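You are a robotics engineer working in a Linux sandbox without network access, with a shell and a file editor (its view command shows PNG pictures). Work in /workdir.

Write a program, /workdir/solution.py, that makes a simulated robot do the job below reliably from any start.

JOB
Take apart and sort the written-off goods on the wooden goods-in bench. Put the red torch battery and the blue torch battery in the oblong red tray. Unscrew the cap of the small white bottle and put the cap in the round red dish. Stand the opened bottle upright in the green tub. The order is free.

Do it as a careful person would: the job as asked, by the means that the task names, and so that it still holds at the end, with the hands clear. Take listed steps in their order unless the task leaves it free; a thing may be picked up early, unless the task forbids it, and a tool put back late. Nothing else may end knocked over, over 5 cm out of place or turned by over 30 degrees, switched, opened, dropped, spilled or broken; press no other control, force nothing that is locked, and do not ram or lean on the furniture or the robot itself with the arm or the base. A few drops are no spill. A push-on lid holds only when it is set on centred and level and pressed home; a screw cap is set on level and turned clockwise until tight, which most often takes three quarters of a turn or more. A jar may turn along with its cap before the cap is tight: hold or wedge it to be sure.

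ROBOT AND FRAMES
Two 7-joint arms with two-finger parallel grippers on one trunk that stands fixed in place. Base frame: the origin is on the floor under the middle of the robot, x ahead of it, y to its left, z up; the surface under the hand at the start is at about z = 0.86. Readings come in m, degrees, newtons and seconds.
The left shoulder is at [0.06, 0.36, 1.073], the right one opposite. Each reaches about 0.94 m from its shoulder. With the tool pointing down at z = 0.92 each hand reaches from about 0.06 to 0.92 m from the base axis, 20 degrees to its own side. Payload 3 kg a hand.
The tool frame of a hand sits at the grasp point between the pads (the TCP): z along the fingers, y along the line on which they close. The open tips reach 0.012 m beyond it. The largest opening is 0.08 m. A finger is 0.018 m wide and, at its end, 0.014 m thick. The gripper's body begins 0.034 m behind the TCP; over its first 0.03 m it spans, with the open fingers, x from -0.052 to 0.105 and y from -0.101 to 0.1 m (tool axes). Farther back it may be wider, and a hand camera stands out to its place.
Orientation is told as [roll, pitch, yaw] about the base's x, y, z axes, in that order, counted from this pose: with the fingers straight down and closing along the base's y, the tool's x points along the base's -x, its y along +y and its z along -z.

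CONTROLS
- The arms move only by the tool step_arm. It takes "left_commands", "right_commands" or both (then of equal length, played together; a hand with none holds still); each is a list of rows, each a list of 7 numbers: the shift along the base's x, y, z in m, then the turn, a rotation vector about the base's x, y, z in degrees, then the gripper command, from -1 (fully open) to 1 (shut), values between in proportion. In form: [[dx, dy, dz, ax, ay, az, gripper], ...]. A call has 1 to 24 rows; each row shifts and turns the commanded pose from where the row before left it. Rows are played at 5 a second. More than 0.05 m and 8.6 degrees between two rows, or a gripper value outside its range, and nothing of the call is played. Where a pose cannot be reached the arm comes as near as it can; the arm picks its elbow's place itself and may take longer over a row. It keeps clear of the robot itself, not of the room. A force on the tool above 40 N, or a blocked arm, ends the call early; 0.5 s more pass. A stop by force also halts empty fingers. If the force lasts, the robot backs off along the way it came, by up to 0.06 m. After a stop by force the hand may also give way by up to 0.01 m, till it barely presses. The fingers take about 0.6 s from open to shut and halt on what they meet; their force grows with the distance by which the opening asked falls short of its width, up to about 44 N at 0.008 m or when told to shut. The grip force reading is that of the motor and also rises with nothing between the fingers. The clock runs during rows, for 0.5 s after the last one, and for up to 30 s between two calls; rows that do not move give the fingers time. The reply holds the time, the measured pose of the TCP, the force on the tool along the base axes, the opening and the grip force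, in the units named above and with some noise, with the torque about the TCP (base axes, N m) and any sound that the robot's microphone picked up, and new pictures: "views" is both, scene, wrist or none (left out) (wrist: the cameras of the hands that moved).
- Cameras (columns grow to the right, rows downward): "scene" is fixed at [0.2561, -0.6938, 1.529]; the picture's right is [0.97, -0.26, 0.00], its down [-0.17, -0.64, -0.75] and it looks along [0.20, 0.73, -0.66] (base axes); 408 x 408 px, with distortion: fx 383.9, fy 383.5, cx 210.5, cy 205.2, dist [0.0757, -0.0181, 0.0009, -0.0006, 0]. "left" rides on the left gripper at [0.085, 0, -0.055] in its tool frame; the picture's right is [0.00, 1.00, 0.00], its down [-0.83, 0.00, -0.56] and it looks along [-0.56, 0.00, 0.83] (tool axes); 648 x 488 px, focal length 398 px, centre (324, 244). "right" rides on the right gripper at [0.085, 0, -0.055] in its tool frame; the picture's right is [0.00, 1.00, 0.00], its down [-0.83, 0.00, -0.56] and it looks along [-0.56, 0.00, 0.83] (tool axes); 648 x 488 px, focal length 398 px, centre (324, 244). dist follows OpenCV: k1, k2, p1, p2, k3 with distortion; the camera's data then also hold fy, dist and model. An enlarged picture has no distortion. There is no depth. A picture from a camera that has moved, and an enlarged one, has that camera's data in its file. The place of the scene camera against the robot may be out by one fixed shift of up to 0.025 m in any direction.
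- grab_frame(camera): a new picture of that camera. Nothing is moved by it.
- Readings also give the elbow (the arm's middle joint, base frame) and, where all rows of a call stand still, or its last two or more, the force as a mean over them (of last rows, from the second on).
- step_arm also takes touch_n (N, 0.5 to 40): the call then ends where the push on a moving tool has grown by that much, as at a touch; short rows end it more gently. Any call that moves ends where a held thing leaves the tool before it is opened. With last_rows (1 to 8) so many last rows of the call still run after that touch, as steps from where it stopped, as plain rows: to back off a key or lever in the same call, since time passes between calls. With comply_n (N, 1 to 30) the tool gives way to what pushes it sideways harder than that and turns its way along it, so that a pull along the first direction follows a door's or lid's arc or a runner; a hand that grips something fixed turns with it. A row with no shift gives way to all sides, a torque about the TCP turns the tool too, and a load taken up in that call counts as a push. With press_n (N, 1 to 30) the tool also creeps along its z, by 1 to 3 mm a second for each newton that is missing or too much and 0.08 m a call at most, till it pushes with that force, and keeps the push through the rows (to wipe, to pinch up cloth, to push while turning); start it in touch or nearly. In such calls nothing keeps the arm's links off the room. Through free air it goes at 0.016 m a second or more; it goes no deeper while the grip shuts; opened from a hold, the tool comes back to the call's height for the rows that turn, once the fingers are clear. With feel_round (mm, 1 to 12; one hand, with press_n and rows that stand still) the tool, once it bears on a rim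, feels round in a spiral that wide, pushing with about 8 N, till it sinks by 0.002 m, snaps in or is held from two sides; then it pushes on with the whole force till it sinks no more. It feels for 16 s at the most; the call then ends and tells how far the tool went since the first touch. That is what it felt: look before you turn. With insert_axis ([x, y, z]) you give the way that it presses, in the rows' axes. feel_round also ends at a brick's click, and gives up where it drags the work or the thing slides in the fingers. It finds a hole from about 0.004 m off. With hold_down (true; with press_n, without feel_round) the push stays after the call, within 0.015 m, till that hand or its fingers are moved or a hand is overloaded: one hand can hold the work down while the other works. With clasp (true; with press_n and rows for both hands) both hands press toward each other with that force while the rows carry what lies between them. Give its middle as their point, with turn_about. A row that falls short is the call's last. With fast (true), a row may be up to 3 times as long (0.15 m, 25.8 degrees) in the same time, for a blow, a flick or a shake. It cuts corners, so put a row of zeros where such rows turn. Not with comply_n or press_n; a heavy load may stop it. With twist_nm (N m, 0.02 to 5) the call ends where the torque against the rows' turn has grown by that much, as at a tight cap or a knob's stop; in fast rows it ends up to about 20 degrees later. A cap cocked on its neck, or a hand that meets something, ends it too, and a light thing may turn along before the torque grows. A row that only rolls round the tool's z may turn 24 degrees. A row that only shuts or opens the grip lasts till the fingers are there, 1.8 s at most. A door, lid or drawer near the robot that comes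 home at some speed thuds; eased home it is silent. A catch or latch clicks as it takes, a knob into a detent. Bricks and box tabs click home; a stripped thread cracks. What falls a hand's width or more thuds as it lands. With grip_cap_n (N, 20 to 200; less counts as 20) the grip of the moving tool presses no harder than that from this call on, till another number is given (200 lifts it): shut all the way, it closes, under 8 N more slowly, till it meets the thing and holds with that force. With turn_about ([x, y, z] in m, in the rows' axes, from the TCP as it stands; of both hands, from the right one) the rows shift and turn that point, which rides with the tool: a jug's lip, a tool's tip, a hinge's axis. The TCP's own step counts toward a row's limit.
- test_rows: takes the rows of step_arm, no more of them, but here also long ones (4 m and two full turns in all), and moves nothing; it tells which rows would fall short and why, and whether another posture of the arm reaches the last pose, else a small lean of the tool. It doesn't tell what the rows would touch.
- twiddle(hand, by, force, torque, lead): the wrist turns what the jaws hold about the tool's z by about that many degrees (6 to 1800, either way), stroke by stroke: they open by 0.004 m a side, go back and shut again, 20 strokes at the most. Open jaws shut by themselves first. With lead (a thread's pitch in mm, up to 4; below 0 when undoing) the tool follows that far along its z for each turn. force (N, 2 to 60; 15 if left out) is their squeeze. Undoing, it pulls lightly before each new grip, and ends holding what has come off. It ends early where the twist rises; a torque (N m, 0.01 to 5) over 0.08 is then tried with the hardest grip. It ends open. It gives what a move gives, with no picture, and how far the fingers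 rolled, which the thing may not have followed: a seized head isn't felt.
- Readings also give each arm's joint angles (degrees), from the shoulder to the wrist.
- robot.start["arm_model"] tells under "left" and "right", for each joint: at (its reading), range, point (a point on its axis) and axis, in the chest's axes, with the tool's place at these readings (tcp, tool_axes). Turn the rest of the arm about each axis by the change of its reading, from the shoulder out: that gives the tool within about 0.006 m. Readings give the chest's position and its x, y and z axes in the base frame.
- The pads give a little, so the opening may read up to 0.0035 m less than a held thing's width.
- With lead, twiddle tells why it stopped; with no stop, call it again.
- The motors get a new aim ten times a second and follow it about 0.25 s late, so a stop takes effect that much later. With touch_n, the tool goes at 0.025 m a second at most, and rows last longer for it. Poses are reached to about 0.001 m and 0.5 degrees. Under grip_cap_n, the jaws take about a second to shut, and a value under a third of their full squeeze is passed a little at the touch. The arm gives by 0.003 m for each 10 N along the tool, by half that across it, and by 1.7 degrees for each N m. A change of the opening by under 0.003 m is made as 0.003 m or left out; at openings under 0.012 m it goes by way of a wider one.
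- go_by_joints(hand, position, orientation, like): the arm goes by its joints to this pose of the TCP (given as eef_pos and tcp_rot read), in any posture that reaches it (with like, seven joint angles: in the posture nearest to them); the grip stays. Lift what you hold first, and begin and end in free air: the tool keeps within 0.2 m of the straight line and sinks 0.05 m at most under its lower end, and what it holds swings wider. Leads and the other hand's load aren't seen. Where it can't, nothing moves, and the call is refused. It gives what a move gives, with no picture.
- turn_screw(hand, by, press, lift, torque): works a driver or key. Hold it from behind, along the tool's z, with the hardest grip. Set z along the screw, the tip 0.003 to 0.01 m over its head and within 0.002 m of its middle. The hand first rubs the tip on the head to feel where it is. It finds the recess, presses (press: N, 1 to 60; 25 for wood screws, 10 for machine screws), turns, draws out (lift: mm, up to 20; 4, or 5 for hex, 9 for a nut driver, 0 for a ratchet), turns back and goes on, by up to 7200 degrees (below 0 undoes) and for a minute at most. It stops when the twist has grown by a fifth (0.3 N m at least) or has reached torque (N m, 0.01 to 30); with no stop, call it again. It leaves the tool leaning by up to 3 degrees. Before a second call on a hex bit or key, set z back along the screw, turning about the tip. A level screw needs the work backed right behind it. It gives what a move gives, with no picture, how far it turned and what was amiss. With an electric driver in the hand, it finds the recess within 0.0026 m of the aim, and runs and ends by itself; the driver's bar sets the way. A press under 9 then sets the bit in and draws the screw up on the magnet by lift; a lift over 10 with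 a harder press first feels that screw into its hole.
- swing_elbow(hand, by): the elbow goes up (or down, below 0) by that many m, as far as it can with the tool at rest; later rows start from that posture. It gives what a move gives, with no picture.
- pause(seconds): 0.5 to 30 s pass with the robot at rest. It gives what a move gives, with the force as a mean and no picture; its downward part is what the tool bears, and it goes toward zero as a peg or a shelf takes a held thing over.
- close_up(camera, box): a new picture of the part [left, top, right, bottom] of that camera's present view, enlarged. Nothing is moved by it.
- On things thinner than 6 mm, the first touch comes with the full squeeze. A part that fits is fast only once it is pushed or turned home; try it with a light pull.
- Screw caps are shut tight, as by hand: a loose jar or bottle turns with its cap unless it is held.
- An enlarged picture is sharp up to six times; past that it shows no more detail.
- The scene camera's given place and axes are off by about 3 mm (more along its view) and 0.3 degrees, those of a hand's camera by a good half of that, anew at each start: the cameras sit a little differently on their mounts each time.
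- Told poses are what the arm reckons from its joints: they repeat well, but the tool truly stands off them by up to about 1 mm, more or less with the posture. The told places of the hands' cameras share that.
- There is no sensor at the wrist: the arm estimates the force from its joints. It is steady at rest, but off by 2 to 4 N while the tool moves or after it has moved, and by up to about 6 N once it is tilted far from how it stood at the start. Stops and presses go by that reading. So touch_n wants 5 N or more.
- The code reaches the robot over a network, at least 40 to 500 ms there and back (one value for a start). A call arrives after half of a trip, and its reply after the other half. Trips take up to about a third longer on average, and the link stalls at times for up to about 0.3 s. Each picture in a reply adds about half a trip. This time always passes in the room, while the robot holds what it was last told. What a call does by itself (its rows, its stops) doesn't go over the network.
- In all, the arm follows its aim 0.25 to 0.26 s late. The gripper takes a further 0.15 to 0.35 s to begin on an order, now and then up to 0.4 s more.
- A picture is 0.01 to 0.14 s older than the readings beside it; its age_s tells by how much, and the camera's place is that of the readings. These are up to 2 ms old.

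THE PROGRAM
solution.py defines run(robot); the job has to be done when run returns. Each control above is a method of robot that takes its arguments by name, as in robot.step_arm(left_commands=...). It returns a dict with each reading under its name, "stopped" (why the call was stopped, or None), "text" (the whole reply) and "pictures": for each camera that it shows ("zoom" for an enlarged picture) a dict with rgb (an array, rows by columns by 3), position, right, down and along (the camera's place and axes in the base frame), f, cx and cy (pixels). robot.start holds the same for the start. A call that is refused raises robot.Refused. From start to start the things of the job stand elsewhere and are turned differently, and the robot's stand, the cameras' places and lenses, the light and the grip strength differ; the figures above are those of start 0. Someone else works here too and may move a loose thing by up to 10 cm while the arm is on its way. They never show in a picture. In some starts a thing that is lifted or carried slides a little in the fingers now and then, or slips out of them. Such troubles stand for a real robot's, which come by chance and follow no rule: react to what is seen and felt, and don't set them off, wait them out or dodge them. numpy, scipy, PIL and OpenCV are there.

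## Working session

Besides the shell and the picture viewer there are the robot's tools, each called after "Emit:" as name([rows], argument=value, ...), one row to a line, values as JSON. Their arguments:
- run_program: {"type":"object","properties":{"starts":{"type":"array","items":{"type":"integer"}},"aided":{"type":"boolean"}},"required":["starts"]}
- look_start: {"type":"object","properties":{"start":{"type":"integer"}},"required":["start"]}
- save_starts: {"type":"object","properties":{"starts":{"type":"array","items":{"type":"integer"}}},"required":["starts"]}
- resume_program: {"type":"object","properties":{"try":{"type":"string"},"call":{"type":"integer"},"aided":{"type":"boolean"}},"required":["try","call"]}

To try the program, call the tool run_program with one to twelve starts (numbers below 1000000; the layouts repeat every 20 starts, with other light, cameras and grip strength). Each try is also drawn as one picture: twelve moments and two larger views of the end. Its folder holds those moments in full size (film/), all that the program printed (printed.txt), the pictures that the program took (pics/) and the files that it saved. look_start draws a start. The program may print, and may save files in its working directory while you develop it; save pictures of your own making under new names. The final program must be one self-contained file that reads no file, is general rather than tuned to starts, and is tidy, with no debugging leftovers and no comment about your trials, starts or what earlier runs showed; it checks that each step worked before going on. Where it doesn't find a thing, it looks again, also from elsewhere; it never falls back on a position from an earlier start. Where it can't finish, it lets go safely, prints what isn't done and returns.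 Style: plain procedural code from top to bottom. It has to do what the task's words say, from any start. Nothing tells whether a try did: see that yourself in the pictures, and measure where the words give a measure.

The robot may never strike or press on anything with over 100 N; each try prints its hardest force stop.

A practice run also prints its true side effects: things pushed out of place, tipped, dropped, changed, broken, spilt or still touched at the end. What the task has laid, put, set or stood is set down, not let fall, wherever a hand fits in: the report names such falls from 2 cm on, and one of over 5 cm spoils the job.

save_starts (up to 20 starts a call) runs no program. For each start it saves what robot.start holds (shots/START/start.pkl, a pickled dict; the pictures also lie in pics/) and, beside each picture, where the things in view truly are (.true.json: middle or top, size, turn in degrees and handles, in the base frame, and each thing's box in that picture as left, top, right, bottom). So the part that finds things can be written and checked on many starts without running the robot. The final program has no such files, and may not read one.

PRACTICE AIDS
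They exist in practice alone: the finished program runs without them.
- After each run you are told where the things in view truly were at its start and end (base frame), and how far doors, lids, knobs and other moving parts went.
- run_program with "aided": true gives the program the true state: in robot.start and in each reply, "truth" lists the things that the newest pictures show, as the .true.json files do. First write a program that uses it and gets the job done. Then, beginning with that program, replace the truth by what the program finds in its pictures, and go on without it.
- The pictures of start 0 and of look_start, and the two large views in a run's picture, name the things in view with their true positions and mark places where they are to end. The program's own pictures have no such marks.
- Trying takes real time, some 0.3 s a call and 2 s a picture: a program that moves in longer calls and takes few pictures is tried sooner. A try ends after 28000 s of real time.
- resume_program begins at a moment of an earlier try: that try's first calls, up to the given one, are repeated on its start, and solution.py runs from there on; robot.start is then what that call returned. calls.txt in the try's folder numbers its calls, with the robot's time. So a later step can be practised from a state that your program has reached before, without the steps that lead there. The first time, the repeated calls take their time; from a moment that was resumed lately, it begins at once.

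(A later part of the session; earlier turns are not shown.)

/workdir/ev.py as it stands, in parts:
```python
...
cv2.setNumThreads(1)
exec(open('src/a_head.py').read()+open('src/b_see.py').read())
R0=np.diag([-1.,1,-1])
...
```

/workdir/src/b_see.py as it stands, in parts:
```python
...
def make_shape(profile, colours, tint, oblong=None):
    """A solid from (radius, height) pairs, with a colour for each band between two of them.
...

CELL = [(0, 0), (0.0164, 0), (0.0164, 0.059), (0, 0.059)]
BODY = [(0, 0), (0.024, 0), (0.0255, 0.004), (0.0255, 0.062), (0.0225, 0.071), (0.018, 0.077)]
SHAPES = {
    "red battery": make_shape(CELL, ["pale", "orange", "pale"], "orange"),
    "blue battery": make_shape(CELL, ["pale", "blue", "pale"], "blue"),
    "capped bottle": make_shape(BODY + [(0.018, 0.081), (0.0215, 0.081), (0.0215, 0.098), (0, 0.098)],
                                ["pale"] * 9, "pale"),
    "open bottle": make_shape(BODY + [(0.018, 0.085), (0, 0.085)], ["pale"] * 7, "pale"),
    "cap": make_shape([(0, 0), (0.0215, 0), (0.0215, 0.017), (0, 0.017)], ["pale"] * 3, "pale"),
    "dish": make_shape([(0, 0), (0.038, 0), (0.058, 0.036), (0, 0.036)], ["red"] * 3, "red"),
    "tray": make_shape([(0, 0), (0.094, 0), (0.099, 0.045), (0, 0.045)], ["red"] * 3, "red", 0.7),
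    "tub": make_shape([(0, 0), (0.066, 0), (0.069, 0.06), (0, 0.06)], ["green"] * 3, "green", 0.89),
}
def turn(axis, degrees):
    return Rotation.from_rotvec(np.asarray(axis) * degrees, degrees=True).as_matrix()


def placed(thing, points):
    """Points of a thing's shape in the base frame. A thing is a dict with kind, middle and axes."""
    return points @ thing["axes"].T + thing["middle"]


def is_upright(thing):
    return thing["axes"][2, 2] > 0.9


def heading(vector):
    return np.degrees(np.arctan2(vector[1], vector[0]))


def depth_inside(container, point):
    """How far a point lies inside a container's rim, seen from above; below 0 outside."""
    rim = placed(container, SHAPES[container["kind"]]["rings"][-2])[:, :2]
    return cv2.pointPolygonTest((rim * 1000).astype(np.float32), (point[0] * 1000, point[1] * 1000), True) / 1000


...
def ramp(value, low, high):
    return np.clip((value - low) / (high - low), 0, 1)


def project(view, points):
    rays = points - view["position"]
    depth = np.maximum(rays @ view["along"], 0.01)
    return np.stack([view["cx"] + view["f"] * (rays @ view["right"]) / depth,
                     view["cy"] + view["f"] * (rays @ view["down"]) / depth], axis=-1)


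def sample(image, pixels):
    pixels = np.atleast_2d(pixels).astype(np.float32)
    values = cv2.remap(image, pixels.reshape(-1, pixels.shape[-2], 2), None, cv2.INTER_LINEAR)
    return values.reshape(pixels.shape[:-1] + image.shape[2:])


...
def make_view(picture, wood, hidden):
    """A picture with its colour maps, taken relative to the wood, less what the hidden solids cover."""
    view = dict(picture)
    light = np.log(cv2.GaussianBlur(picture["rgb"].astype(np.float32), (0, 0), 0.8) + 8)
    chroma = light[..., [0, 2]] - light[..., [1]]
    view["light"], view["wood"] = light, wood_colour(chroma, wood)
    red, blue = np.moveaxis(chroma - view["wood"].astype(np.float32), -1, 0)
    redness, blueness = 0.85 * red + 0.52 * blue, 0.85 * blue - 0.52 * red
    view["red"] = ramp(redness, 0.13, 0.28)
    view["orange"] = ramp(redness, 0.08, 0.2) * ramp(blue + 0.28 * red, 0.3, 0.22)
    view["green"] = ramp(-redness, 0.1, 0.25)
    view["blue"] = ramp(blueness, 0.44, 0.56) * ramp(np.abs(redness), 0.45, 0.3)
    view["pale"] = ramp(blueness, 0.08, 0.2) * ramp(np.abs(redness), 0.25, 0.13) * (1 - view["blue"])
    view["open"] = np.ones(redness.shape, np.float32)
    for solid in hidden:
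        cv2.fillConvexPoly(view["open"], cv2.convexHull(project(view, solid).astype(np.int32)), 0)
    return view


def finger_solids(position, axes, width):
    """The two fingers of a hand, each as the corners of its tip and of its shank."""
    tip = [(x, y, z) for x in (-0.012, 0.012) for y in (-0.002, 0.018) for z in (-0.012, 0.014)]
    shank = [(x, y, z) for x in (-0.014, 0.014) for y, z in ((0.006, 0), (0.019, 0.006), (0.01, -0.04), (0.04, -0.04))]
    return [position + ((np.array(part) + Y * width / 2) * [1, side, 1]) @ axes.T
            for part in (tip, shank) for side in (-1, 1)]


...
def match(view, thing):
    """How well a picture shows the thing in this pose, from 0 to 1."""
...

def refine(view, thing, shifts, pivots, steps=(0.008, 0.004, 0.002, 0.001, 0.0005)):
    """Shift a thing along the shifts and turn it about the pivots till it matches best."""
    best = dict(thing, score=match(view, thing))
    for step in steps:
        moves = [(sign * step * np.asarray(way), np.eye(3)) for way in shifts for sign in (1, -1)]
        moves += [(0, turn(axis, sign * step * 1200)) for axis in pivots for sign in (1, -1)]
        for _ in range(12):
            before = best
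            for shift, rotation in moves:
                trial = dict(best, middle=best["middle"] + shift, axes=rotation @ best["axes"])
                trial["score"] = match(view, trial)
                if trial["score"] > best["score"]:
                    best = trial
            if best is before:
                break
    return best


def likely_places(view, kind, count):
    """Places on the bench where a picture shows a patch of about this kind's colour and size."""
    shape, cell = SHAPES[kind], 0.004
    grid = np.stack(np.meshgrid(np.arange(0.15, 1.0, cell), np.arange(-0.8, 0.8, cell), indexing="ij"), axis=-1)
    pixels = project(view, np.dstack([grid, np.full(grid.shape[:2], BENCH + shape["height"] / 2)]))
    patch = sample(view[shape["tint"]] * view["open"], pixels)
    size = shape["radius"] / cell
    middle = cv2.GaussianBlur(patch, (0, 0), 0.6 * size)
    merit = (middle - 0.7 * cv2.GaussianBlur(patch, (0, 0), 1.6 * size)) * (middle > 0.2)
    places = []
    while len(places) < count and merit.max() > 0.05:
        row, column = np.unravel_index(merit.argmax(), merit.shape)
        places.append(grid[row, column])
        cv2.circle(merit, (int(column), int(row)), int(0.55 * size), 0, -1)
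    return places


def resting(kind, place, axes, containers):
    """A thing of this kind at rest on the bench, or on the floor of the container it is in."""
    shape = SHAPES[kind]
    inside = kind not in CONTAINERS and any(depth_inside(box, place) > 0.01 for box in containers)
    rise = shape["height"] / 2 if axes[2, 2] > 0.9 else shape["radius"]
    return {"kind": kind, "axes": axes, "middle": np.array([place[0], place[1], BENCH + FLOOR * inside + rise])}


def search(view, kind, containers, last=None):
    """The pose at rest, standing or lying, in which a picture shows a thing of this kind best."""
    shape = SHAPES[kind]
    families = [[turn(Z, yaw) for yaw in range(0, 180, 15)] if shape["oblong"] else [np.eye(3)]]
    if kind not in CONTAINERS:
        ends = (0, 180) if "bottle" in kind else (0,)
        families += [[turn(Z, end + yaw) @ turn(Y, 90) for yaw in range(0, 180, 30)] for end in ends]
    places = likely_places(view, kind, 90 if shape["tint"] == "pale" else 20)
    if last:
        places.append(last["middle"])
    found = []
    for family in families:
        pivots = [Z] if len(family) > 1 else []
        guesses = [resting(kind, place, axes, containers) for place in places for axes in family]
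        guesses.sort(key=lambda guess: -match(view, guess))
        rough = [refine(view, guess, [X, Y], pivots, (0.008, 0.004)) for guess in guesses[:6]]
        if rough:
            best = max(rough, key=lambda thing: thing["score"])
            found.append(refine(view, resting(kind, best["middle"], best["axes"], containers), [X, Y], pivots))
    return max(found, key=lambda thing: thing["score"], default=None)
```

```bash
cd /workdir; python3 - <<'E'
s=open('src/b_see.py').read()
def rep(a,b):
    global s
    assert s.count(a)==1,a
    s=s.replace(a,b)
rep('CELL = [(0, 0), (0.0164, 0), (0.0164, 0.059), (0, 0.059)]','CELL = [(0, 0), (0.0164, 0), (0.0164, 0.0585), (0, 0.0585)]')
rep('(0.024, 0), (0.0255, 0.004), (0.0255, 0.062)','(0.0235, 0), (0.026, 0.004), (0.026, 0.062)')
rep('["pale", "orange", "pale"], "orange")','["pale", "red", "pale"], "red")')
rep('BODY + [(0.018, 0.085), (0, 0.085)]','BODY + [(0.019, 0.084), (0, 0.084)]')
rep('"cap": make_shape([(0, 0), (0.0215, 0), (0.0215, 0.017), (0, 0.017)]','"cap": make_shape([(0, 0), (0.021, 0), (0.021, 0.016), (0, 0.016)]')
rep('(0.094, 0), (0.099, 0.045)','(0.096, 0), (0.098, 0.045)')
rep('(0.066, 0), (0.069, 0.06), (0, 0.06)], ["green"] * 3, "green", 0.89)','(0.066, 0), (0.068, 0.06), (0, 0.06)], ["green"] * 3, "green", 0.9)')
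rep('''    view["red"] = ramp(redness, 0.13, 0.28)
    view["orange"] = ramp(redness, 0.08, 0.2) * ramp(blue + 0.28 * red, 0.3, 0.22)
    view["green"] = ramp(-redness, 0.1, 0.25)
    view["blue"] = ramp(blueness, 0.44, 0.56) * ramp(np.abs(redness), 0.45, 0.3)
''','''    view["blue"] = ramp(blue - 0.1 * np.maximum(red, 0), 0.42, 0.54)
    view["red"] = ramp(redness, 0.1, 0.24) * (1 - view["blue"])
    view["green"] = ramp(-redness, 0.1, 0.25)
''')
a=s.index('def likely_places'); b=s.index('def resting')
s=s[:a]+'''def likely_places(view, colour, radius, height, count):
    """Places on the bench over which a picture shows a patch of this colour and about this size."""
    cell = 0.004
    grid = np.stack(np.meshgrid(np.arange(0.15, 1.0, cell), np.arange(-0.8, 0.8, cell), indexing="ij"), axis=-1)
    pixels = project(view, np.dstack([grid, np.full(grid.shape[:2], BENCH + height)]))
    patch = sample(view[colour] * view["open"], pixels)
    size = radius / cell
    middle = cv2.GaussianBlur(patch, (0, 0), 0.6 * size)
    merit = (middle - 0.7 * cv2.GaussianBlur(patch, (0, 0), 1.6 * size)) * (middle > 0.2)
    places = []
    while len(places) < count and merit.max() > 0.05:
        row, column = np.unravel_index(merit.argmax(), merit.shape)
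        places.append(grid[row, column])
        cv2.circle(merit, (int(column), int(row)), int(0.55 * size), 0, -1)
    return places


'''+s[b:]
a=s.index('    places = likely_places(view, kind')
s=s[:a]+'''    places = likely_places(view, shape["tint"], shape["radius"], shape["height"] / 2, 70)
    if "battery" in kind:
        places += likely_places(view, "pale", shape["radius"], shape["height"], 10)
    starts = [last] if last else []
    for family in families:
        guesses = [resting(kind, place, axes, containers) for place in places for axes in family]
        guesses.sort(key=lambda guess: -match(view, guess))
        rough = [settle(view, guess, containers, (0.008, 0.004)) for guess in guesses[:6]]
        starts += sorted(rough, key=lambda thing: -thing["score"])[:1]
    return max((settle(view, start, containers) for start in starts), key=lambda thing: thing["score"], default=None)

'''
rep('''def search(view''','''def settle(view, guess, containers, steps=STEPS):
    """The pose at rest, near a guess, that matches a picture best."""
    thing = resting(guess["kind"], guess["middle"], guess["axes"], containers)
    turns = SHAPES[thing["kind"]]["oblong"] or not is_upright(thing)
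    return refine(view, thing, [X, Y], [Z] if turns else [], steps)


def search(view''')
rep('steps=(0.008, 0.004, 0.002, 0.001, 0.0005)','steps=STEPS')
open('src/b_see.py','w').write(s)
E
cat > src/a_head.py <<'E'
"""Sort the written-off goods: batteries into the tray, cap into the dish, open bottle into the tub.

Things are found by fitting simple shapes to the pictures of the hand cameras. The bottle is opened
in the air: one hand holds its body from the side while the other unscrews the cap from above.
Lengths are in metres, angles in degrees, places in the base frame.
"""
import cv2
import numpy as np
from scipy.spatial.transform import Rotation

X, Y, Z = np.eye(3)
SIDE = {"left": 1, "right": -1}
OTHER = {"left": "right", "right": "left"}
GOAL = {"blue battery": "tray", "red battery": "tray", "bottle": "tub", "cap": "dish"}
CONTAINERS = ("tray", "dish", "tub")

BENCH = 0.86
FLOOR = 0.004                 # thickness of a container's floor
CLEAR = BENCH + 0.12          # what travels above this height passes over the things of the job
HOLD_LEVEL = BENCH + 0.18     # height of the hand that holds the bottle from the side
WIDE = 0.08                   # largest opening of the fingers
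TIPS = 0.012                  # how far the fingertips reach beyond the grasp point
TOUCH = 7                     # force in newtons that counts as a touch
REACH = 0.78                  # from a shoulder, seen from above, with the fingers down

# Heights over a standing thing's foot at which it is gripped from above, and its width there.
GRIP = {"red battery": (0.04, 0.033), "blue battery": (0.04, 0.033), "cap": (0.0145, 0.044),
        "capped bottle": (0.093, 0.044), "open bottle": (0.088, 0.037)}
BODY_GRIP = 0.024             # height over the bottle's foot at which it is gripped from the side

SEEN = 0.6                    # least match at which a thing counts as seen
STEPS = (0.008, 0.004, 0.002, 0.001, 0.0005)
WOOD = np.array([0.21, -0.32])    # rough colour of wood: log of red and of blue over green


class Mishap(Exception):
    """A step did not work."""

E
cat > src/c_act.py <<'E'

# ---------------------------------------------------------------- moving the hands

def tool_axes(yaw, pitch):
    return turn(Z, yaw) @ turn(Y, pitch) @ np.diag([-1.0, 1.0, -1.0])


def tool_pose(job, hand):
    turned = Rotation.from_euler("xyz", job["now"][hand + "_tcp_rot"], degrees=True).as_matrix()
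    return np.array(job["now"][hand + "_eef_pos"]), turned @ tool_axes(0, 0)


def tool_angles(job, hand):
    """Yaw and pitch of a hand. The yaw counts the wrist's winding, so it may pass half a turn."""
    axes = tool_pose(job, hand)[1]
    yaw = heading(axes[:, 1]) - 90
    wound = SIDE[hand] * (job["now"][hand + "_joint angles"][6] - 20)
    yaw += 360 * round((wound - yaw) / 360)
    return yaw, np.degrees(np.arctan2(-axes[:, 2] @ turn(Z, yaw)[:, 0], -axes[2, 2]))


def from_shoulder(hand, place):
    return np.asarray(place)[:2] - [0.06, 0.36 * SIDE[hand]]


def yaw_range(hand, place):
    """The yaws that the wrist's last joint allows at a place, with the fingers down."""
    return np.sort(heading(from_shoulder(hand, place)) + SIDE[hand] * np.array([-200, 110]))


def width(job, hand):
    return job["now"][hand + "_gripper_width"]


def play(job, hand, rows, **options):
    """Play rows of shifts and turns with the hand's present opening. Tells whether they ran to their end."""
    grip = 1 - 2 * job["opening"][hand] / WIDE
    rows = [[float(value) for value in (*row, grip)] for row in rows]
    for first in range(0, len(rows), 24):
        job["now"].update(job["robot"].step_arm(**{hand + "_commands": rows[first:first + 24]}, **options))
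        if job["now"]["stopped"]:
            return False
    return True


def set_opening(job, hand, opening):
    job["opening"][hand] = min(opening, WIDE)
    play(job, hand, [np.zeros(6)] * 2)


def wait(job):
    job["now"].update(job["robot"].pause(seconds=0.5))


def check_hold(job, hand):
    load = job["load"][hand]
    if load and width(job, hand) < 0.6 * load["width"]:
        job["load"][hand] = None
        job["things"][load["name"]] = dict(job["things"][load["name"]], middle=tool_pose(job, hand)[0], lost=True)
        raise Mishap(f"the {load['name']} slipped out of the {hand} hand")


def move(job, hand, place, yaw=None, pitch=0, pace=0.03, feel=False):
    """Move a hand in a straight line. With feel it stops at a touch, and tells whether it arrived."""
    start, axes = tool_pose(job, hand)
    angles = np.array(tool_angles(job, hand))
    change = np.array([angles[0] if yaw is None else yaw, pitch]) - angles
    count = int(max(np.linalg.norm(place - start) / pace, np.abs(change).sum() / 7)) + 1
    rows = []
    for row in range(1, count + 1):
        before, axes = axes, tool_axes(*(angles + change * row / count))
        rows.append([*(place - start) / count, *Rotation.from_matrix(axes @ before.T).as_rotvec(degrees=True)])
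    ended = play(job, hand, rows, **({"touch_n": TOUCH} if feel else {}))
    if not ended:
        wait(job)
    check_hold(job, hand)
    reached, reached_axes = tool_pose(job, hand)
    off = np.degrees(Rotation.from_matrix(reached_axes @ axes.T).magnitude())
    if (ended or not feel) and (np.linalg.norm(reached - place) > 0.008 or off > 5):
        raise Mishap(f"the {hand} hand did not get to {np.round(place, 3)}")
    return ended


def at_height(place, height):
    return np.array([place[0], place[1], height])


def hang(job, hand):
    """How far the lowest point of a hand, or of its load, lies under the grasp point."""
    load = job["load"][hand]
    if not load:
        return TIPS
    return max(TIPS, placed(load, SHAPES[load["kind"]]["rings"])[..., 2].max())


def travel(job, hand, place, yaw):
    """Go to a place with the fingers down: up, over the things on the bench, and down."""
    here = tool_pose(job, hand)[0]
    level = CLEAR + hang(job, hand)
    if here[2] < level - 0.005:
        move(job, hand, at_height(here, level))
    if place[2] < max(here[2], level) - 0.03 and job["load"][hand] or place[2] < level - 0.005:
        move(job, hand, at_height(place, max(here[2], level)), yaw)
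    move(job, hand, place, yaw)


def beside(job, hand, back, up=0.0):
    """A place on the way along which a hand comes to the bottle from its own side."""
    return job["station"] + SIDE[hand] * back * Y + up * Z


def turn_sideways(job, hand):
    """Bring a hand level, camera below, pointing at the place where the bottle is opened."""
    travel(job, hand, beside(job, hand, 0.3, 0.13), -90 * SIDE[hand])
    move(job, hand, beside(job, hand, 0.22, 0.09), -90 * SIDE[hand], -90)


def turn_down(job, hand):
    """Draw a level hand back and point its fingers down again."""
    if tool_angles(job, hand)[1] > -20:
        return
    here = tool_pose(job, hand)[0]
    if here[2] < HOLD_LEVEL + 0.05:
        move(job, hand, here + 0.06 * SIDE[hand] * Y, pitch=-90)
        move(job, hand, beside(job, hand, 0.22, 0.09), pitch=-90)
    move(job, hand, beside(job, hand, 0.3, 0.13), -90 * SIDE[hand])


def park(job, hand):
    turn_down(job, hand)
    travel(job, hand, np.array([0.38, 0.34 * SIDE[hand], 1.25]), 0)


# ---------------------------------------------------------------- looking

def kind_of(job, name):
    return name if name != "bottle" else "capped bottle" if job["capped"] else "open bottle"


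def containers(job):
    return [job["things"][name] for name in CONTAINERS if name in job["things"]]


def loose_names(job):
    """The things that should be somewhere on the bench, containers first."""
    held = [load["name"] for load in job["load"].values() if load]
    return [name for name in (*CONTAINERS, *GOAL) if name not in held and not (name == "cap" and job["capped"])]


def carried(job, hand):
    """A hand's load in the base frame."""
    position, axes = tool_pose(job, hand)
    load = job["load"][hand]
    return {"kind": load["kind"], "middle": position + axes @ load["middle"], "axes": axes @ load["axes"]}


def take_view(job, hand):
    wait(job)
    picture = job["robot"].grab_frame(camera=hand)["pictures"][hand]
    hidden = finger_solids(*tool_pose(job, hand), width(job, hand))
    if job["load"][hand]:
        load = carried(job, hand)
        hidden.append(placed(load, 1.2 * SHAPES[load["kind"]]["rings"].reshape(-1, 3)))
    view = make_view(picture, job["wood"][hand], hidden)
    job["wood"][hand] = view["wood"]
    return view


def note(job, views, name):
    """Note where these views show a thing best. Tells whether they show it at all."""
    last = job["things"].get(name)
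    if last and last.get("lost"):
        last = None
    found = [search(view, kind_of(job, name), containers(job), last) for view in views]
    best = max(filter(None, found), key=lambda thing: thing["score"], default=None)
    if not best or best["score"] < SEEN:
        return False
    job["things"][name] = best
    return True


def survey(job, names):
    """Look over the bench with the empty hands, from more places while a thing is missing."""
    hands = [hand for hand in SIDE if not job["load"][hand]]
    missing = list(names)
    for x, y, z, pitch in ((0.38, 0.22, 1.27, 5), (0.42, 0.04, 1.2, 15), (0.45, 0.42, 1.27, 15), (0.52, 0.15, 1.2, 0)):
        views = []
        for hand in hands:
            park(job, hand)
        for hand in hands:
            move(job, hand, np.array([x, y * SIDE[hand], z]), 0, pitch, pace=0.04)
            views.append(take_view(job, hand))
            park(job, hand)
        missing = [name for name in missing if not note(job, views, name)]
        if not missing:
            break
    return missing


def look_for(job, hand, name):
    """Find a thing: from here, else from higher up, else all over the bench. Gives how far off it was."""
    before = job["things"][name]
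    view = take_view(job, hand)
    if not note(job, [view], name):
        travel(job, hand, at_height(before["middle"], BENCH + 0.32) - 0.04 * X, 0)
        if not note(job, [take_view(job, hand)], name):
            park(job, hand)
            if not note(job, [take_view(job, hand)], name) and survey(job, [name]):
                job["things"][name] = dict(before, lost=True)
                raise Mishap(f"the {name} is not to be seen")
        return np.inf
    return difference(before, job["things"][name])


def difference(one, other):
    """How far two poses of a thing lie apart; a turn counts by how far it moves the thing's ends."""
    turned = np.linalg.norm(one["axes"][:, 2] - other["axes"][:, 2])
    if "bottle" not in one["kind"]:
        turned = min(turned, np.linalg.norm(one["axes"][:, 2] + other["axes"][:, 2]))
    return np.linalg.norm(one["middle"] - other["middle"]) + 0.03 * turned


def is_done(job, name):
    thing, box = job["things"].get(name), job["things"].get(GOAL[name])
    if not thing or not box or thing.get("lost") or depth_inside(box, thing["middle"]) < 0.012:
        return False
    return name != "bottle" or (is_upright(thing) and not job["capped"])


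# ---------------------------------------------------------------- picking up and setting down

def obstacles(job, name):
    """Points on the known things other than this one."""
    things = [job["things"][other] for other in loose_names(job) if other != name and other in job["things"]]
    things = [thing for thing in things if not thing.get("lost")]
    things += [carried(job, hand) for hand, load in job["load"].items() if load and load["name"] != name]
    points = [np.zeros((1, 3))]
    for thing in things:
        shape = SHAPES[thing["kind"]]
        if thing["kind"] in CONTAINERS:
            points.append(placed(thing, shape["rings"][-2]))
        else:
            points += [placed(thing, shape["rings"].reshape(-1, 3)), placed(thing, shape["spots"])]
    return np.vstack(points)


def room(points, place, yaw, opening, load_radius=0.0):
    """The gap that a hand, come down from above to this place, keeps from the points."""
    local = (points - place) @ tool_axes(yaw, 0)
    gaps = []
    for back, front, across, lowest in ((-0.01, 0.01, opening / 2 + 0.02, TIPS), (-0.052, 0.04, 0.102, -0.034),
                                        (0.0, 0.105, 0.025, -0.034)):
        gaps.append(np.max([back - local[:, 0], local[:, 0] - front, np.abs(local[:, 1]) - across,
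                            local[:, 2] - lowest], axis=0).min())
    if load_radius:
        gaps.append(np.hypot(local[:, 0], local[:, 1]).min() - load_radius)
    return min(gaps)


def plan_grip(job, hand, name):
    """Place, yaw and width at which to grip a thing from above."""
    thing = job["things"][name]
    shape, axis = SHAPES[thing["kind"]], thing["axes"][:, 2]
    low, high = yaw_range(hand, thing["middle"])
    if is_upright(thing):
        height, size = GRIP[thing["kind"]]
        place = thing["middle"] + (height - shape["height"] / 2) * Z
        yaws = [yaw for yaw in range(-180, 181, 15) if low <= yaw <= high]
    else:
        place, size = thing["middle"], 2 * shape["radius"]
        yaws = heading(axis) + np.arange(-360, 361, 360 if name == "bottle" else 180)
        beyond = np.abs(yaws - np.clip(yaws, low, high))
        yaws = np.clip(yaws[beyond == beyond.min()], low, high)
        if name == "bottle":
            place = place + (BODY_GRIP - shape["height"] / 2) * axis
    points = obstacles(job, name)
    yaw = max(yaws, key=lambda yaw: min(room(points, place, yaw, size + 0.022), 0.015) - 2e-5 * abs(yaw))
    return place, yaw, size


def close_on(job, hand, name, thing, size):
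    """Shut the fingers on a thing. Tells whether they hold it; if not they open again."""
    set_opening(job, hand, 0)
    if abs(width(job, hand) - size + 0.001) > 0.005:
        set_opening(job, hand, WIDE)
        return False
    position, axes = tool_pose(job, hand)
    offset = (thing["middle"] - position) @ axes * [1, 0, 1]
    job["load"][hand] = {"name": name, "kind": thing["kind"], "width": width(job, hand),
                         "middle": offset, "axes": axes.T @ thing["axes"]}
    return True


def reach_for(job, hand, name):
    """Bring the open fingers round a thing, looking on the way. Tells whether it stayed where it was."""
    place, yaw, size = plan_grip(job, hand, name)
    top = placed(job["things"][name], SHAPES[kind_of(job, name)]["rings"])[..., 2].max()
    job["opening"][hand] = WIDE
    travel(job, hand, at_height(place, top + 0.11), yaw)
    if look_for(job, hand, name) > 0.02:
        return False
    view = take_view(job, hand)
    for other in loose_names(job):
        if other != name and other in job["things"] and not is_done_or_full(job, other):
            note_if_clear(job, view, other)
    place, yaw, size = plan_grip(job, hand, name)
    job["opening"][hand] = min(size + 0.026, WIDE)
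    move(job, hand, at_height(place, top + 0.11), yaw)
    move(job, hand, at_height(place, top + 0.03), yaw)
    if look_for(job, hand, name) > 0.008:
        return False
    place, fresh_yaw, size = plan_grip(job, hand, name)
    if abs(fresh_yaw - yaw) < 10:
        yaw = fresh_yaw
    move(job, hand, at_height(place, top + 0.025), yaw)
    if not move(job, hand, place, yaw, pace=0.005, feel=True):
        return False
    thing = job["things"][name]
    check = settle(take_view(job, hand), thing, containers(job))
    return check["score"] > 0.3 and difference(check, thing) < 0.008


def is_done_or_full(job, name):
    return name in GOAL and is_done(job, name)


def note_if_clear(job, view, name):
    """Follow a thing that someone has moved, if this view shows it beyond doubt."""
    thing = search(view, kind_of(job, name), containers(job), None if job["things"][name].get("lost") else job["things"][name])
    if thing and thing["score"] > 0.8:
        job["things"][name] = thing


def pick(job, hand, name):
    for _ in range(5):
        if reach_for(job, hand, name) and close_on(job, hand, name, job["things"][name], plan_grip(job, hand, name)[2]):
            here = tool_pose(job, hand)[0]
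            move(job, hand, at_height(here, CLEAR + hang(job, hand)), pace=0.02)
            return
    raise Mishap(f"the {hand} hand got no grip on the {name}")


def plan_spot(job, hand, target):
    """Place and yaw of a hand at which its load rests in a container, or on the bench if there is none."""
    load = job["load"][hand]
    shape = SHAPES[load["kind"]]
    if target:
        box = job["things"][target]
        shifts = (-0.04, 0.04, -0.055, 0.055) if target == "tray" else (0,)
        spots = [box["middle"] + shift * box["axes"][:, 0] * np.sign(box["axes"][0, 0] + 1e-6) for shift in shifts]
    else:
        spots = [job["station"] + [x, y, 0] for x in (0, 0.04, -0.04) for y in (0, 0.04, -0.04, 0.08, -0.08)]
    height = BENCH + (FLOOR if target else 0) + hang(job, hand)
    radius = shape["radius"] if is_upright(carried(job, hand)) else shape["height"] / 2 + np.hypot(*load["middle"][:2])
    points = obstacles(job, load["name"])
    options = [(at_height(spot, height), yaw) for spot in spots for yaw in (0, -15, 15, -30, 30, -45, 45, -60, 60, -90, 90)
               if yaw_range(hand, spot)[0] <= yaw <= yaw_range(hand, spot)[1]]
    enough = 0.01 if target else 0.03
    return max(options, key=lambda option: min(room(points, *option, load["width"] + 0.016, radius), enough) - 2e-5 * abs(option[1]))


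def lower(job, hand, place):
    """Lower a load till it rests. Tells whether it came down about as far as it should."""
    lowest = max(place[2] - 0.004, place[2] - hang(job, hand) + TIPS + 0.002)
    if move(job, hand, place + 0.008 * Z, pace=0.004, feel=True):
        move(job, hand, at_height(place, lowest), pace=0.0015, feel=True)
    return tool_pose(job, hand)[0][2] < place[2] + 0.02


def let_go(job, hand):
    """Open the fingers a little and rise clear of what they held."""
    load, thing = job["load"][hand], carried(job, hand)
    set_opening(job, hand, load["width"] + 0.018)
    job["load"][hand] = None
    job["things"][load["name"]] = thing
    here = tool_pose(job, hand)[0]
    move(job, hand, here + 0.04 * Z, pace=0.012)
    job["opening"][hand] = WIDE
    move(job, hand, here + 0.14 * Z)


def put(job, hand, target):
    """Set a hand's load down in a container, or on the bench if there is none, and see where it is."""
    name = job["load"][hand]["name"]
    for _ in range(5):
        place, yaw = plan_spot(job, hand, target)
        travel(job, hand, at_height(place, CLEAR + hang(job, hand)), yaw)
        if target:
            if look_for(job, hand, target) > 0.012:
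                continue
            place, yaw = plan_spot(job, hand, target)
            move(job, hand, at_height(place, CLEAR + hang(job, hand)), yaw)
        move(job, hand, place + 0.085 * Z, yaw, pace=0.02)
        if lower(job, hand, place):
            let_go(job, hand)
            look_for(job, hand, name)
            return
    raise Mishap(f"no free place for the {name}")


# ---------------------------------------------------------------- the job

def nearer_hand(place):
    return "left" if place[1] > 0 else "right"


def bring_within_reach(job, hand, name):
    """Let the other hand move a thing to the middle of the bench if this hand cannot get to it."""
    if np.linalg.norm(from_shoulder(hand, job["things"][name]["middle"])) > REACH:
        park(job, hand)
        pick(job, OTHER[hand], name)
        put(job, OTHER[hand], None)
    park(job, OTHER[hand])


def sort_away(job, name):
    """Take a loose thing from the bench to its container."""
    hand = nearer_hand(job["things"][GOAL[name]]["middle"])
    bring_within_reach(job, hand, name)
    pick(job, hand, name)
    put(job, hand, GOAL[name])


def hand_over(job, top, holder):
    """The holder grips the body of the bottle that hangs from the top hand."""
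    travel(job, top, job["station"] + (GRIP["capped bottle"][0] - BODY_GRIP) * Z, 0)
    job["opening"][holder] = WIDE
    turn_sideways(job, holder)
    check_hold(job, top)
    move(job, holder, beside(job, holder, 0.06), pitch=-90)
    check_hold(job, top)
    if not move(job, holder, beside(job, holder, 0.002), pitch=-90, pace=0.005, feel=True):
        raise Mishap("something is in the way of the hand that is to hold the bottle")
    check_hold(job, top)
    if not close_on(job, holder, "bottle", carried(job, top), 2 * SHAPES["open bottle"]["radius"] - 0.002):
        raise Mishap("no grip on the bottle's body")


def stand_up(job, holder):
    """The holder picks the lying bottle up near its foot and turns it upright."""
    bring_within_reach(job, holder, "bottle")
    pick(job, holder, "bottle")
    turn_sideways(job, holder)
    move(job, holder, beside(job, holder, 0.0), pitch=-90)
    load = job["load"][holder]
    load["axes"] = tool_pose(job, holder)[1].T


def take_top(job, top, holder):
    """The top hand grips the cap, or the neck, of the bottle that stands in the holder."""
    kind = kind_of(job, "bottle")
    height, size = GRIP[kind]
    check_hold(job, holder)
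    bottle = carried(job, holder)
    job["opening"][top] = WIDE
    for rise in (0.07, 0.035):
        place = placed(bottle, (height - SHAPES[kind]["height"] / 2) * Z)
        here = tool_pose(job, top)[0]
        if np.linalg.norm((here - place)[:2]) > 0.02:
            move(job, top, at_height(here, place[2] + rise))
        move(job, top, place + rise * Z, 0)
        view = take_view(job, top)
        check_hold(job, holder)
        guesses = [dict(bottle, middle=bottle["middle"] + shift * Z) for shift in (0, -0.008, -0.016)]
        bottle = max((refine(view, guess, [Y, Z], [X], STEPS[1:]) for guess in guesses), key=lambda thing: thing["score"])
        if bottle["score"] < 0.45:
            raise Mishap("the bottle is not seen upright in the hand that holds it")
    place = placed(bottle, (height - SHAPES[kind]["height"] / 2) * Z)
    job["opening"][top] = size + 0.022
    move(job, top, place + 0.03 * Z)
    if not move(job, top, place, pace=0.005, feel=True) or not close_on(job, top, "bottle", bottle, size):
        raise Mishap("no grip on the bottle's top")


def unscrew(job, top, holder):
    """Turn the cap off the bottle that both hands hold, and lift it clear."""
    for _ in range(4):
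        size = job["load"][top]["width"]
        job["load"][top] = None
        job["now"].update(job["robot"].twiddle(hand=top, by=-720, force=30, torque=2, lead=-3))
        check_hold(job, holder)
        here = tool_pose(job, top)[0]
        if abs(width(job, top) - size) < 0.003 and "come off" in (job["now"]["stopped"] or ""):
            job["opening"][top] = 0
            if move(job, top, here + 0.03 * Z, pace=0.004, feel=True):
                break
        set_opening(job, top, size + 0.02)
        move(job, top, at_height(here, here[2] + 0.04), pace=0.01)
        take_top(job, top, holder)
    else:
        raise Mishap("the cap does not come off")
    job["capped"] = False
    body, kind = job["load"][holder], "open bottle"
    shorter = SHAPES["capped bottle"]["height"] - SHAPES[kind]["height"]
    body.update(kind=kind, middle=body["middle"] - shorter / 2 * body["axes"][:, 2])
    job["load"][top] = {"name": "cap", "kind": "cap", "width": size, "middle": 0.003 * Z, "axes": tool_axes(0, 0)}
    job["things"]["cap"] = carried(job, top)


def open_and_sort_bottle(job):
    top = nearer_hand(job["things"]["tub"]["middle"] + job["things"]["dish"]["middle"])
    holder = OTHER[top]
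    if not is_upright(job["things"]["bottle"]):
        stand_up(job, holder)
        take_top(job, top, holder)
    else:
        bring_within_reach(job, top, "bottle")
        pick(job, top, "bottle")
        if job["capped"]:
            hand_over(job, top, holder)
    if job["capped"]:
        unscrew(job, top, holder)
        try:
            put(job, top, "dish")
        except Mishap as mishap:
            print(f"Going on with the bottle: {mishap}.")
            if job["load"][top]:
                raise
        take_top(job, top, holder)
    if job["load"][holder]:
        set_opening(job, holder, WIDE)
        job["load"][holder] = None
        turn_down(job, holder)
    put(job, top, "tub")


def clear_hands(job):
    """Set down on the bench whatever the hands still hold, and take them out of the way."""
    if all(job["load"].values()) and len({load["name"] for load in job["load"].values()}) == 1:
        holder = min(SIDE, key=lambda hand: tool_angles(job, hand)[1])
        set_opening(job, holder, WIDE)
        job["load"][holder] = None
    for hand in sorted(SIDE, key=lambda hand: (bool(job["load"][hand]), -tool_angles(job, hand)[1])):
        for _ in range(2):
            try:
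                if job["load"][hand]:
                    turn_down(job, hand)
                    put(job, hand, None)
                if width(job, hand) < 0.01:
                    set_opening(job, hand, WIDE)
                park(job, hand)
                break
            except (Mishap, job["robot"].Refused) as mishap:
                print(f"While clearing the hands: {mishap}.")


def run(robot):
    job = {"robot": robot, "now": dict(robot.start), "things": {}, "capped": True,
           "opening": dict.fromkeys(SIDE, WIDE), "load": dict.fromkeys(SIDE), "wood": dict.fromkeys(SIDE, WOOD)}
    survey(job, loose_names(job))
    job["station"] = at_height(np.clip(job["things"]["bottle"]["middle"], [0.44, -0.15, 0], [0.58, 0.15, 2]), HOLD_LEVEL)
    for _ in range(3):
        for name in GOAL:
            for _ in range(4):
                if is_done(job, name) or name not in job["things"]:
                    break
                try:
                    if job["things"][name].get("lost") and survey(job, [name]):
                        break
                    if name == "bottle":
                        open_and_sort_bottle(job)
                    else:
                        sort_away(job, name)
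                except (Mishap, robot.Refused) as mishap:
                    print(f"Trying again: {mishap}.")
                    clear_hands(job)
        for name in survey(job, loose_names(job)):
            if name in job["things"]:
                job["things"][name]["lost"] = True
        if all(is_done(job, name) for name in GOAL):
            print("All sorted.")
            return
    for name in GOAL:
        if not is_done(job, name):
            print(f"Not done: the {name} is not seen in the {GOAL[name]} as it should be.")
E
cat > src/z_dev.py <<'E'

# ---- development wrapper
import pickle, sys, time, traceback
_real_run = run
_LOG = []
_OUT = open('dev.txt', 'w')
def _say(*a): print(*a, file=_OUT); _OUT.flush()
def _where():
    names=[f.name for f in traceback.extract_stack() if f.name in _FUNCS and f.name not in ('run','play','move','wait','set_opening','take_view')]
    return '>'.join(names[-3:])
class _Spy:
    def __init__(s, r): s.r=r; s.start=r.start; s.Refused=r.Refused; s.n=0; _LOG.append(('start', r.start)); s.T={}
    def __getattr__(s, name):
        def call(**kw):
            try: r=getattr(s.r,name)(**kw)
            except s.Refused as e: _say('REFUSED',name,e); raise
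            s.n+=1; w=_where(); _LOG.append((w,r))
            h=kw.get('hand') or kw.get('camera') or next((k[:-9] for k in kw if k.endswith('_commands')),None)
            extra=''.join(' ## '+l for l in r['text'].split('\n') if 'heard' in l or 'rolled' in l or 'strokes:' in l)
            if r.get('stopped'): extra+=' STOP '+r['stopped'][:75]
            if h and h+'_eef_pos' in r:
                _say(s.n,r['time'],w,h[0].upper(),r[h+'_eef_pos'],'yaw',round(r[h+'_tcp_rot'][2]),'F',r[h+'_contact_force'],'w',r[h+'_gripper_width'],'q',np.round(r[h+'_joint angles']).astype(int).tolist(),extra)
            elif extra: _say(s.n,name,extra)
            if r.get('truth'): s.truth=r['truth']
            return r
        return call
_note=note
def note(job, views, name):
    ok=_note(job, views, name); t=job['things'].get(name)
    _say('     note',name,ok,*( (t['middle'].round(4),'U' if is_upright(t) else 'L%d'%heading(t['axes'][:,2]),round(t.get('score',0),2),_err(job,name,t)) if ok else ()))
    return ok
_TN={'red battery':'torch battery','blue battery':'torch battery','bottle':'pill bottle','cap':'lid','dish':'ball dish','tray':'faulty goods tray','tub':'food waste tub'}
def _err(job,name,t):
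    c=[x for x in getattr(job['robot'],'truth',[]) if x['name']==_TN[name] and 'centre' in x]
    if not c: return ''
    m=t['middle']+(0.048-SHAPES[t['kind']]['height']/2)*t['axes'][:,2]*(name=='bottle')
    x=min(c,key=lambda x:np.linalg.norm(m-x['centre'])); return 'err %s tilt %s'%(((m-x['centre'])*1000).round().astype(int),x.get('tilt'))
_close=close_on
def close_on(job, hand, name, thing, size):
    ok=_close(job, hand, name, thing, size); _say('     close',name,ok,thing['middle'].round(4),round(thing.get('score',0),2),_err(job,name,thing)); return ok
_settle=settle
def settle(view, guess, containers, steps=STEPS):
    t=_settle(view, guess, containers, steps)
    if sys._getframe(1).f_code.co_name not in ('search','<genexpr>','<listcomp>'): _say('     check',t['kind'],round(t['score'],2),round(difference(t,guess),4))
    return t
_print=print
def print(*a, **k):
    if not k: _print('PRINT',*a,file=_OUT)
    _print(*a, **k)
_FUNCS={k for k,v in globals().items() if callable(v) and not k.startswith('_')}
def run(robot):
    try: (globals().get('_test') or _real_run)(_Spy(robot))
    except BaseException: _say(traceback.format_exc()); raise
    finally: pickle.dump(_LOG, open('log.pkl','wb'))
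E
cat > build.sh <<'E'
#!/bin/bash
cd /workdir; cat src/a_head.py src/b_see.py src/c_act.py > solution.py
if [ "$1" = dev ]; then cat src/z_dev.py $2 >> solution.py; fi
python3 -c "import ast;ast.parse(open('/workdir/solution.py').read())"; wc -l solution.py
E
chmod +x build.sh; ./build.sh dev; python3 ev.py runs/004_start12/log.pkl
```

```text
895 solution.py
survey  | red battery 0.80 U e5 0.3s | blue battery 0.90 U e5 0.2s | capped bottle 0.93 U e6 0.7s | open bottle 0.80 L e9000 0.6s | cap 0.77 L e9000 0.3s | dish 0.83 U e12 0.1s | tray 0.89 U e9000 0.3s | tub 0.80 U e6 0.2s
survey  | red battery 0.70 L e707 0.3s | blue battery 0.88 U e8 0.2s | capped bottle 0.87 U e6 0.7s | open bottle 0.76 U e9000 0.6s | cap 0.63 L e9000 0.2s | dish 0.88 U e4 0.1s | tub 0.93 U e9000 0.3s
hover b0  | red battery 0.89 U e3 0.2s | blue battery 0.75 U e3 0.2s | capped bottle 0.38 L e153 0.6s | open bottle 0.31 U e9000 0.5s | cap 0.66 L e9000 0.2s
over tray  | red battery 0.63 L e74 0.3s | capped bottle 0.47 L e195 0.7s | open bottle 0.47 L e9000 0.6s | cap 0.36 L e9000 0.2s | dish 0.42 U e9000 0.1s | tray 0.72 U e60 0.2s
clear  | red battery 0.58 L e70 0.3s | blue battery 0.83 U e4 0.1s | capped bottle 0.46 L e196 0.7s | open bottle 0.46 L e9000 0.6s | cap 0.68 L e9000 0.3s | dish 0.44 U e9000 0.1s | tray 0.79 U e2 0.2s
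down pill bottle  | capped bottle 0.71 U e2 0.7s | open bottle 0.71 U e9000 0.6s | cap 0.52 L e9000 0.2s
over dish  | red battery 0.44 L e543 0.3s | dish 0.96 U e2 0.1s | tray 0.33 U e562 0.1s
over tub  | tub 0.86 U e2 0.2s
survey  | red battery 0.71 U e3 0.3s | blue battery 0.87 U e2 0.2s | capped bottle 0.44 U e9000 0.7s | open bottle 0.75 L e34 0.6s | cap 0.67 U e220 0.2s | dish 0.79 U e7 0.1s | tray 0.89 U e9000 0.3s | tub 0.81 U e9000 0.2s
```

Emit:
run_program(starts=[4,6], aided=true)

```text
start 4: the program ran to its end; ended at 2767 s after 1608 calls; force stops 0; side effects: pill bottle tipped; ball dish was pushed out of place; ball dish is still touched; picture: runs/005_start4/film.png
truly, at the start (base frame, m): torch battery middle [0.37, 0.1, 0.89], turned 180.0 degrees; faulty goods tray top [0.43, 0.3, 0.864], turned 180.0 degrees; torch battery middle [0.49, 0.11, 0.89], turned 180.0 degrees; pill bottle middle [0.47, -0.05, 0.908], turned 180.0 degrees; ball dish top [0.45, -0.25, 0.864], turned 180.0 degrees; food waste tub top [0.62, -0.25, 0.863], turned 180.0 degrees; lid middle [0.47, -0.05, 0.95], turned 180.0 degrees; food waste tub middle [0.62, -0.25, 0.89], turned 180.0 degrees; ball dish middle [0.45, -0.25, 0.878], turned 180.0 degrees; rubber stamp middle [0.7, -0.1, 0.899], turned -90.0 degrees; faulty goods tray middle [0.43, 0.3, 0.882], turned 180.0 degrees; empty carton middle [0.7, 0.47, 0.95], turned -87.0 degrees; delivery note middle [0.65, 0.09, 0.86], turned -94.0 degrees; can press ram middle [0.669, -0.6, 1.091], slid to 0.0 (shut 0.0, open 0.105)
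truly, at the end (base frame, m): torch battery middle [0.468, 0.031, 0.89], turned 63.0 degrees; faulty goods tray top [0.43, 0.3, 0.864], turned 180.0 degrees; torch battery middle [0.389, 0.298, 0.894], turned -180.0 degrees; pill bottle middle [0.444, -0.033, 0.885], turned -45.0 degrees; ball dish top [0.382, -0.338, 1.211], turned 180.0 degrees; ball dish middle [0.382, -0.338, 1.226], turned 180.0 degrees; lid middle [0.403, -0.336, 1.22], turned 0.0 degrees; faulty goods tray middle [0.43, 0.3, 0.882], turned 180.0 degrees; can press ram middle [0.669, -0.6, 1.091], slid to 0.0 (shut 0.0, open 0.105)
truly, parts that move: can press ram slides from 0 (shut) to 105 (open) mm: 0 at the start, 0 to 0 on the way, 0 at the end
Trying again: no free place for the red battery.
Trying again: no free place for the red battery.
Trying again: no free place for the red battery.
Trying again: no free place for the red battery.
Trying again: the bottle is not seen upright in the hand that holds it.
Trying again: the bottle is not seen upright in the hand that holds it.
Trying again: the bottle is not seen upright in the hand that holds it.
Trying again: the bottle is not seen upright in the hand that holds it.
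Trying again: the right hand got no grip on the cap.
Trying again: the right hand got no grip on the cap.
Trying again: the right hand got no grip on the cap.
Trying again: the right hand got no grip on the cap.
Trying again: no free place for the red battery.
Trying again: no free place for the red battery.
Trying again: no free place for the red battery.
Trying again: no free place for the red battery.
Trying again: the bottle is not seen upright in the hand that holds it.
Trying again: the bottle is not seen upright in the hand that holds it.
Trying again: the bottle is not seen upright in the hand that holds it.
Trying again: the bottle is not seen upright in the hand that holds it.
Trying again: the right hand got no grip on the cap.
Trying again: the right hand got no grip on the cap.
Trying again: the right hand got no grip on the cap.
Trying again: the right hand got no grip on the cap.
Trying again: no free place for the red battery.
Trying again: no free place for the red battery.
Trying again: no free place for the red battery.
Trying again: no free place for the red battery.
Trying again: the bottle is not seen upright in the hand that holds it.
Trying again: the bottle is not seen upright in the hand that holds it.
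Trying again: the bottle is not seen upright in the hand that holds it.
Trying again: the bottle is not seen upright in the hand that holds it.
Trying again: the right hand got no grip on the cap.
Trying again: the right hand got no grip on the cap.
Trying again: the right hand got no grip on the cap.
Trying again: the right hand got no grip on the cap.
Not done: the red battery is not seen in the tray as it should be.
Not done: the bottle is not seen in the tub as it should be.
Not done: the cap is not seen in the dish as it should be.

start 6: the program ran to its end; ended at 2336 s after 1649 calls; force stops 0; side effects: ball dish was pushed out of place; ball dish is still touched; pill bottle was dropped, not set down; picture: runs/005_start6/film.png
truly, at the start (base frame, m): torch battery middle [0.47, 0.1, 0.89], turned 180.0 degrees; faulty goods tray top [0.53, 0.3, 0.864], turned 180.0 degrees; torch battery middle [0.59, 0.11, 0.89], turned 180.0 degrees; pill bottle middle [0.57, -0.05, 0.908], turned 180.0 degrees; ball dish top [0.55, -0.25, 0.864], turned 180.0 degrees; food waste tub top [0.72, -0.25, 0.863], turned 180.0 degrees; lid middle [0.57, -0.05, 0.95], turned 180.0 degrees; ball dish middle [0.55, -0.25, 0.878], turned 180.0 degrees; faulty goods tray middle [0.53, 0.3, 0.882], turned 180.0 degrees; food waste tub middle [0.72, -0.25, 0.89], turned 180.0 degrees; rubber stamp middle [0.8, -0.1, 0.899], turned -90.0 degrees; delivery note middle [0.75, 0.09, 0.86], turned -94.0 degrees
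truly, at the end (base frame, m): torch battery middle [0.589, -0.022, 0.877], turned 166.0 degrees; faulty goods tray top [0.534, 0.299, 0.864], turned 180.0 degrees; torch battery middle [0.492, 0.298, 0.894], turned 179.0 degrees; ball dish top [0.381, -0.341, 1.212], turned -180.0 degrees; food waste tub top [0.72, -0.25, 0.863], turned 180.0 degrees; ball dish middle [0.381, -0.341, 1.226], turned -180.0 degrees; lid middle [0.401, -0.333, 1.22], turned 0.0 degrees; faulty goods tray middle [0.534, 0.299, 0.882], turned 180.0 degrees
truly, parts that move: can press ram slides from 0 (shut) to 105 (open) mm: 0 at the start, 0 to 0 on the way, 0 at the end
Trying again: no free place for the red battery.
Trying again: no free place for the red battery.
Trying again: no free place for the red battery.
Trying again: no free place for the red battery.
Trying again: the bottle is not seen upright in the hand that holds it.
Trying again: the bottle is not seen upright in the hand that holds it.
Trying again: the bottle is not seen upright in the hand that holds it.
Trying again: the bottle is not seen upright in the hand that holds it.
While clearing the hands: the bottle slipped out of the left hand.
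Trying again: the right hand got no grip on the cap.
Trying again: the right hand got no grip on the cap.
Trying again: the right hand got no grip on the cap.
Trying again: the right hand got no grip on the cap.
Trying again: no free place for the red battery.
Trying again: no free place for the red battery.
Trying again: no free place for the red battery.
Trying again: no free place for the red battery.
Trying again: the bottle is not seen upright in the hand that holds it.
Trying again: the bottle is not seen upright in the hand that holds it.
Trying again: the left hand did not get to [0.763 0.104 1.18 ].
Trying again: the right hand did not get to [0.804 0.122 1.022].
Trying again: the right hand got no grip on the cap.
Trying again: the right hand got no grip on the cap.
Trying again: the right hand got no grip on the cap.
Trying again: the right hand got no grip on the cap.
Trying again: no free place for the red battery.
While clearing the hands: the red battery slipped out of the left hand.
Trying again: the left hand got no grip on the red battery.
Trying again: the left hand got no grip on the red battery.
Trying again: the left hand got no grip on the red battery.
Trying again: the left hand did not get to [0.763 0.104 1.18 ].
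Trying again: the right hand did not get to [0.804 0.121 1.022].
Trying again: the right hand did not get to [0.804 0.121 1.022].
Trying again: the right hand did not get to [0.804 0.121 1.022].
Trying again: the right hand got no grip on the cap.
Trying again: the right hand got no grip on the cap.
Trying again: the right hand got no grip on the cap.
Trying again: the right hand got no grip on the cap.
Not done: the red battery is not seen in the tray as it should be.
Not done: the bottle is not seen in the tub as it should be.
Not done: the cap is not seen in the dish as it should be.
```

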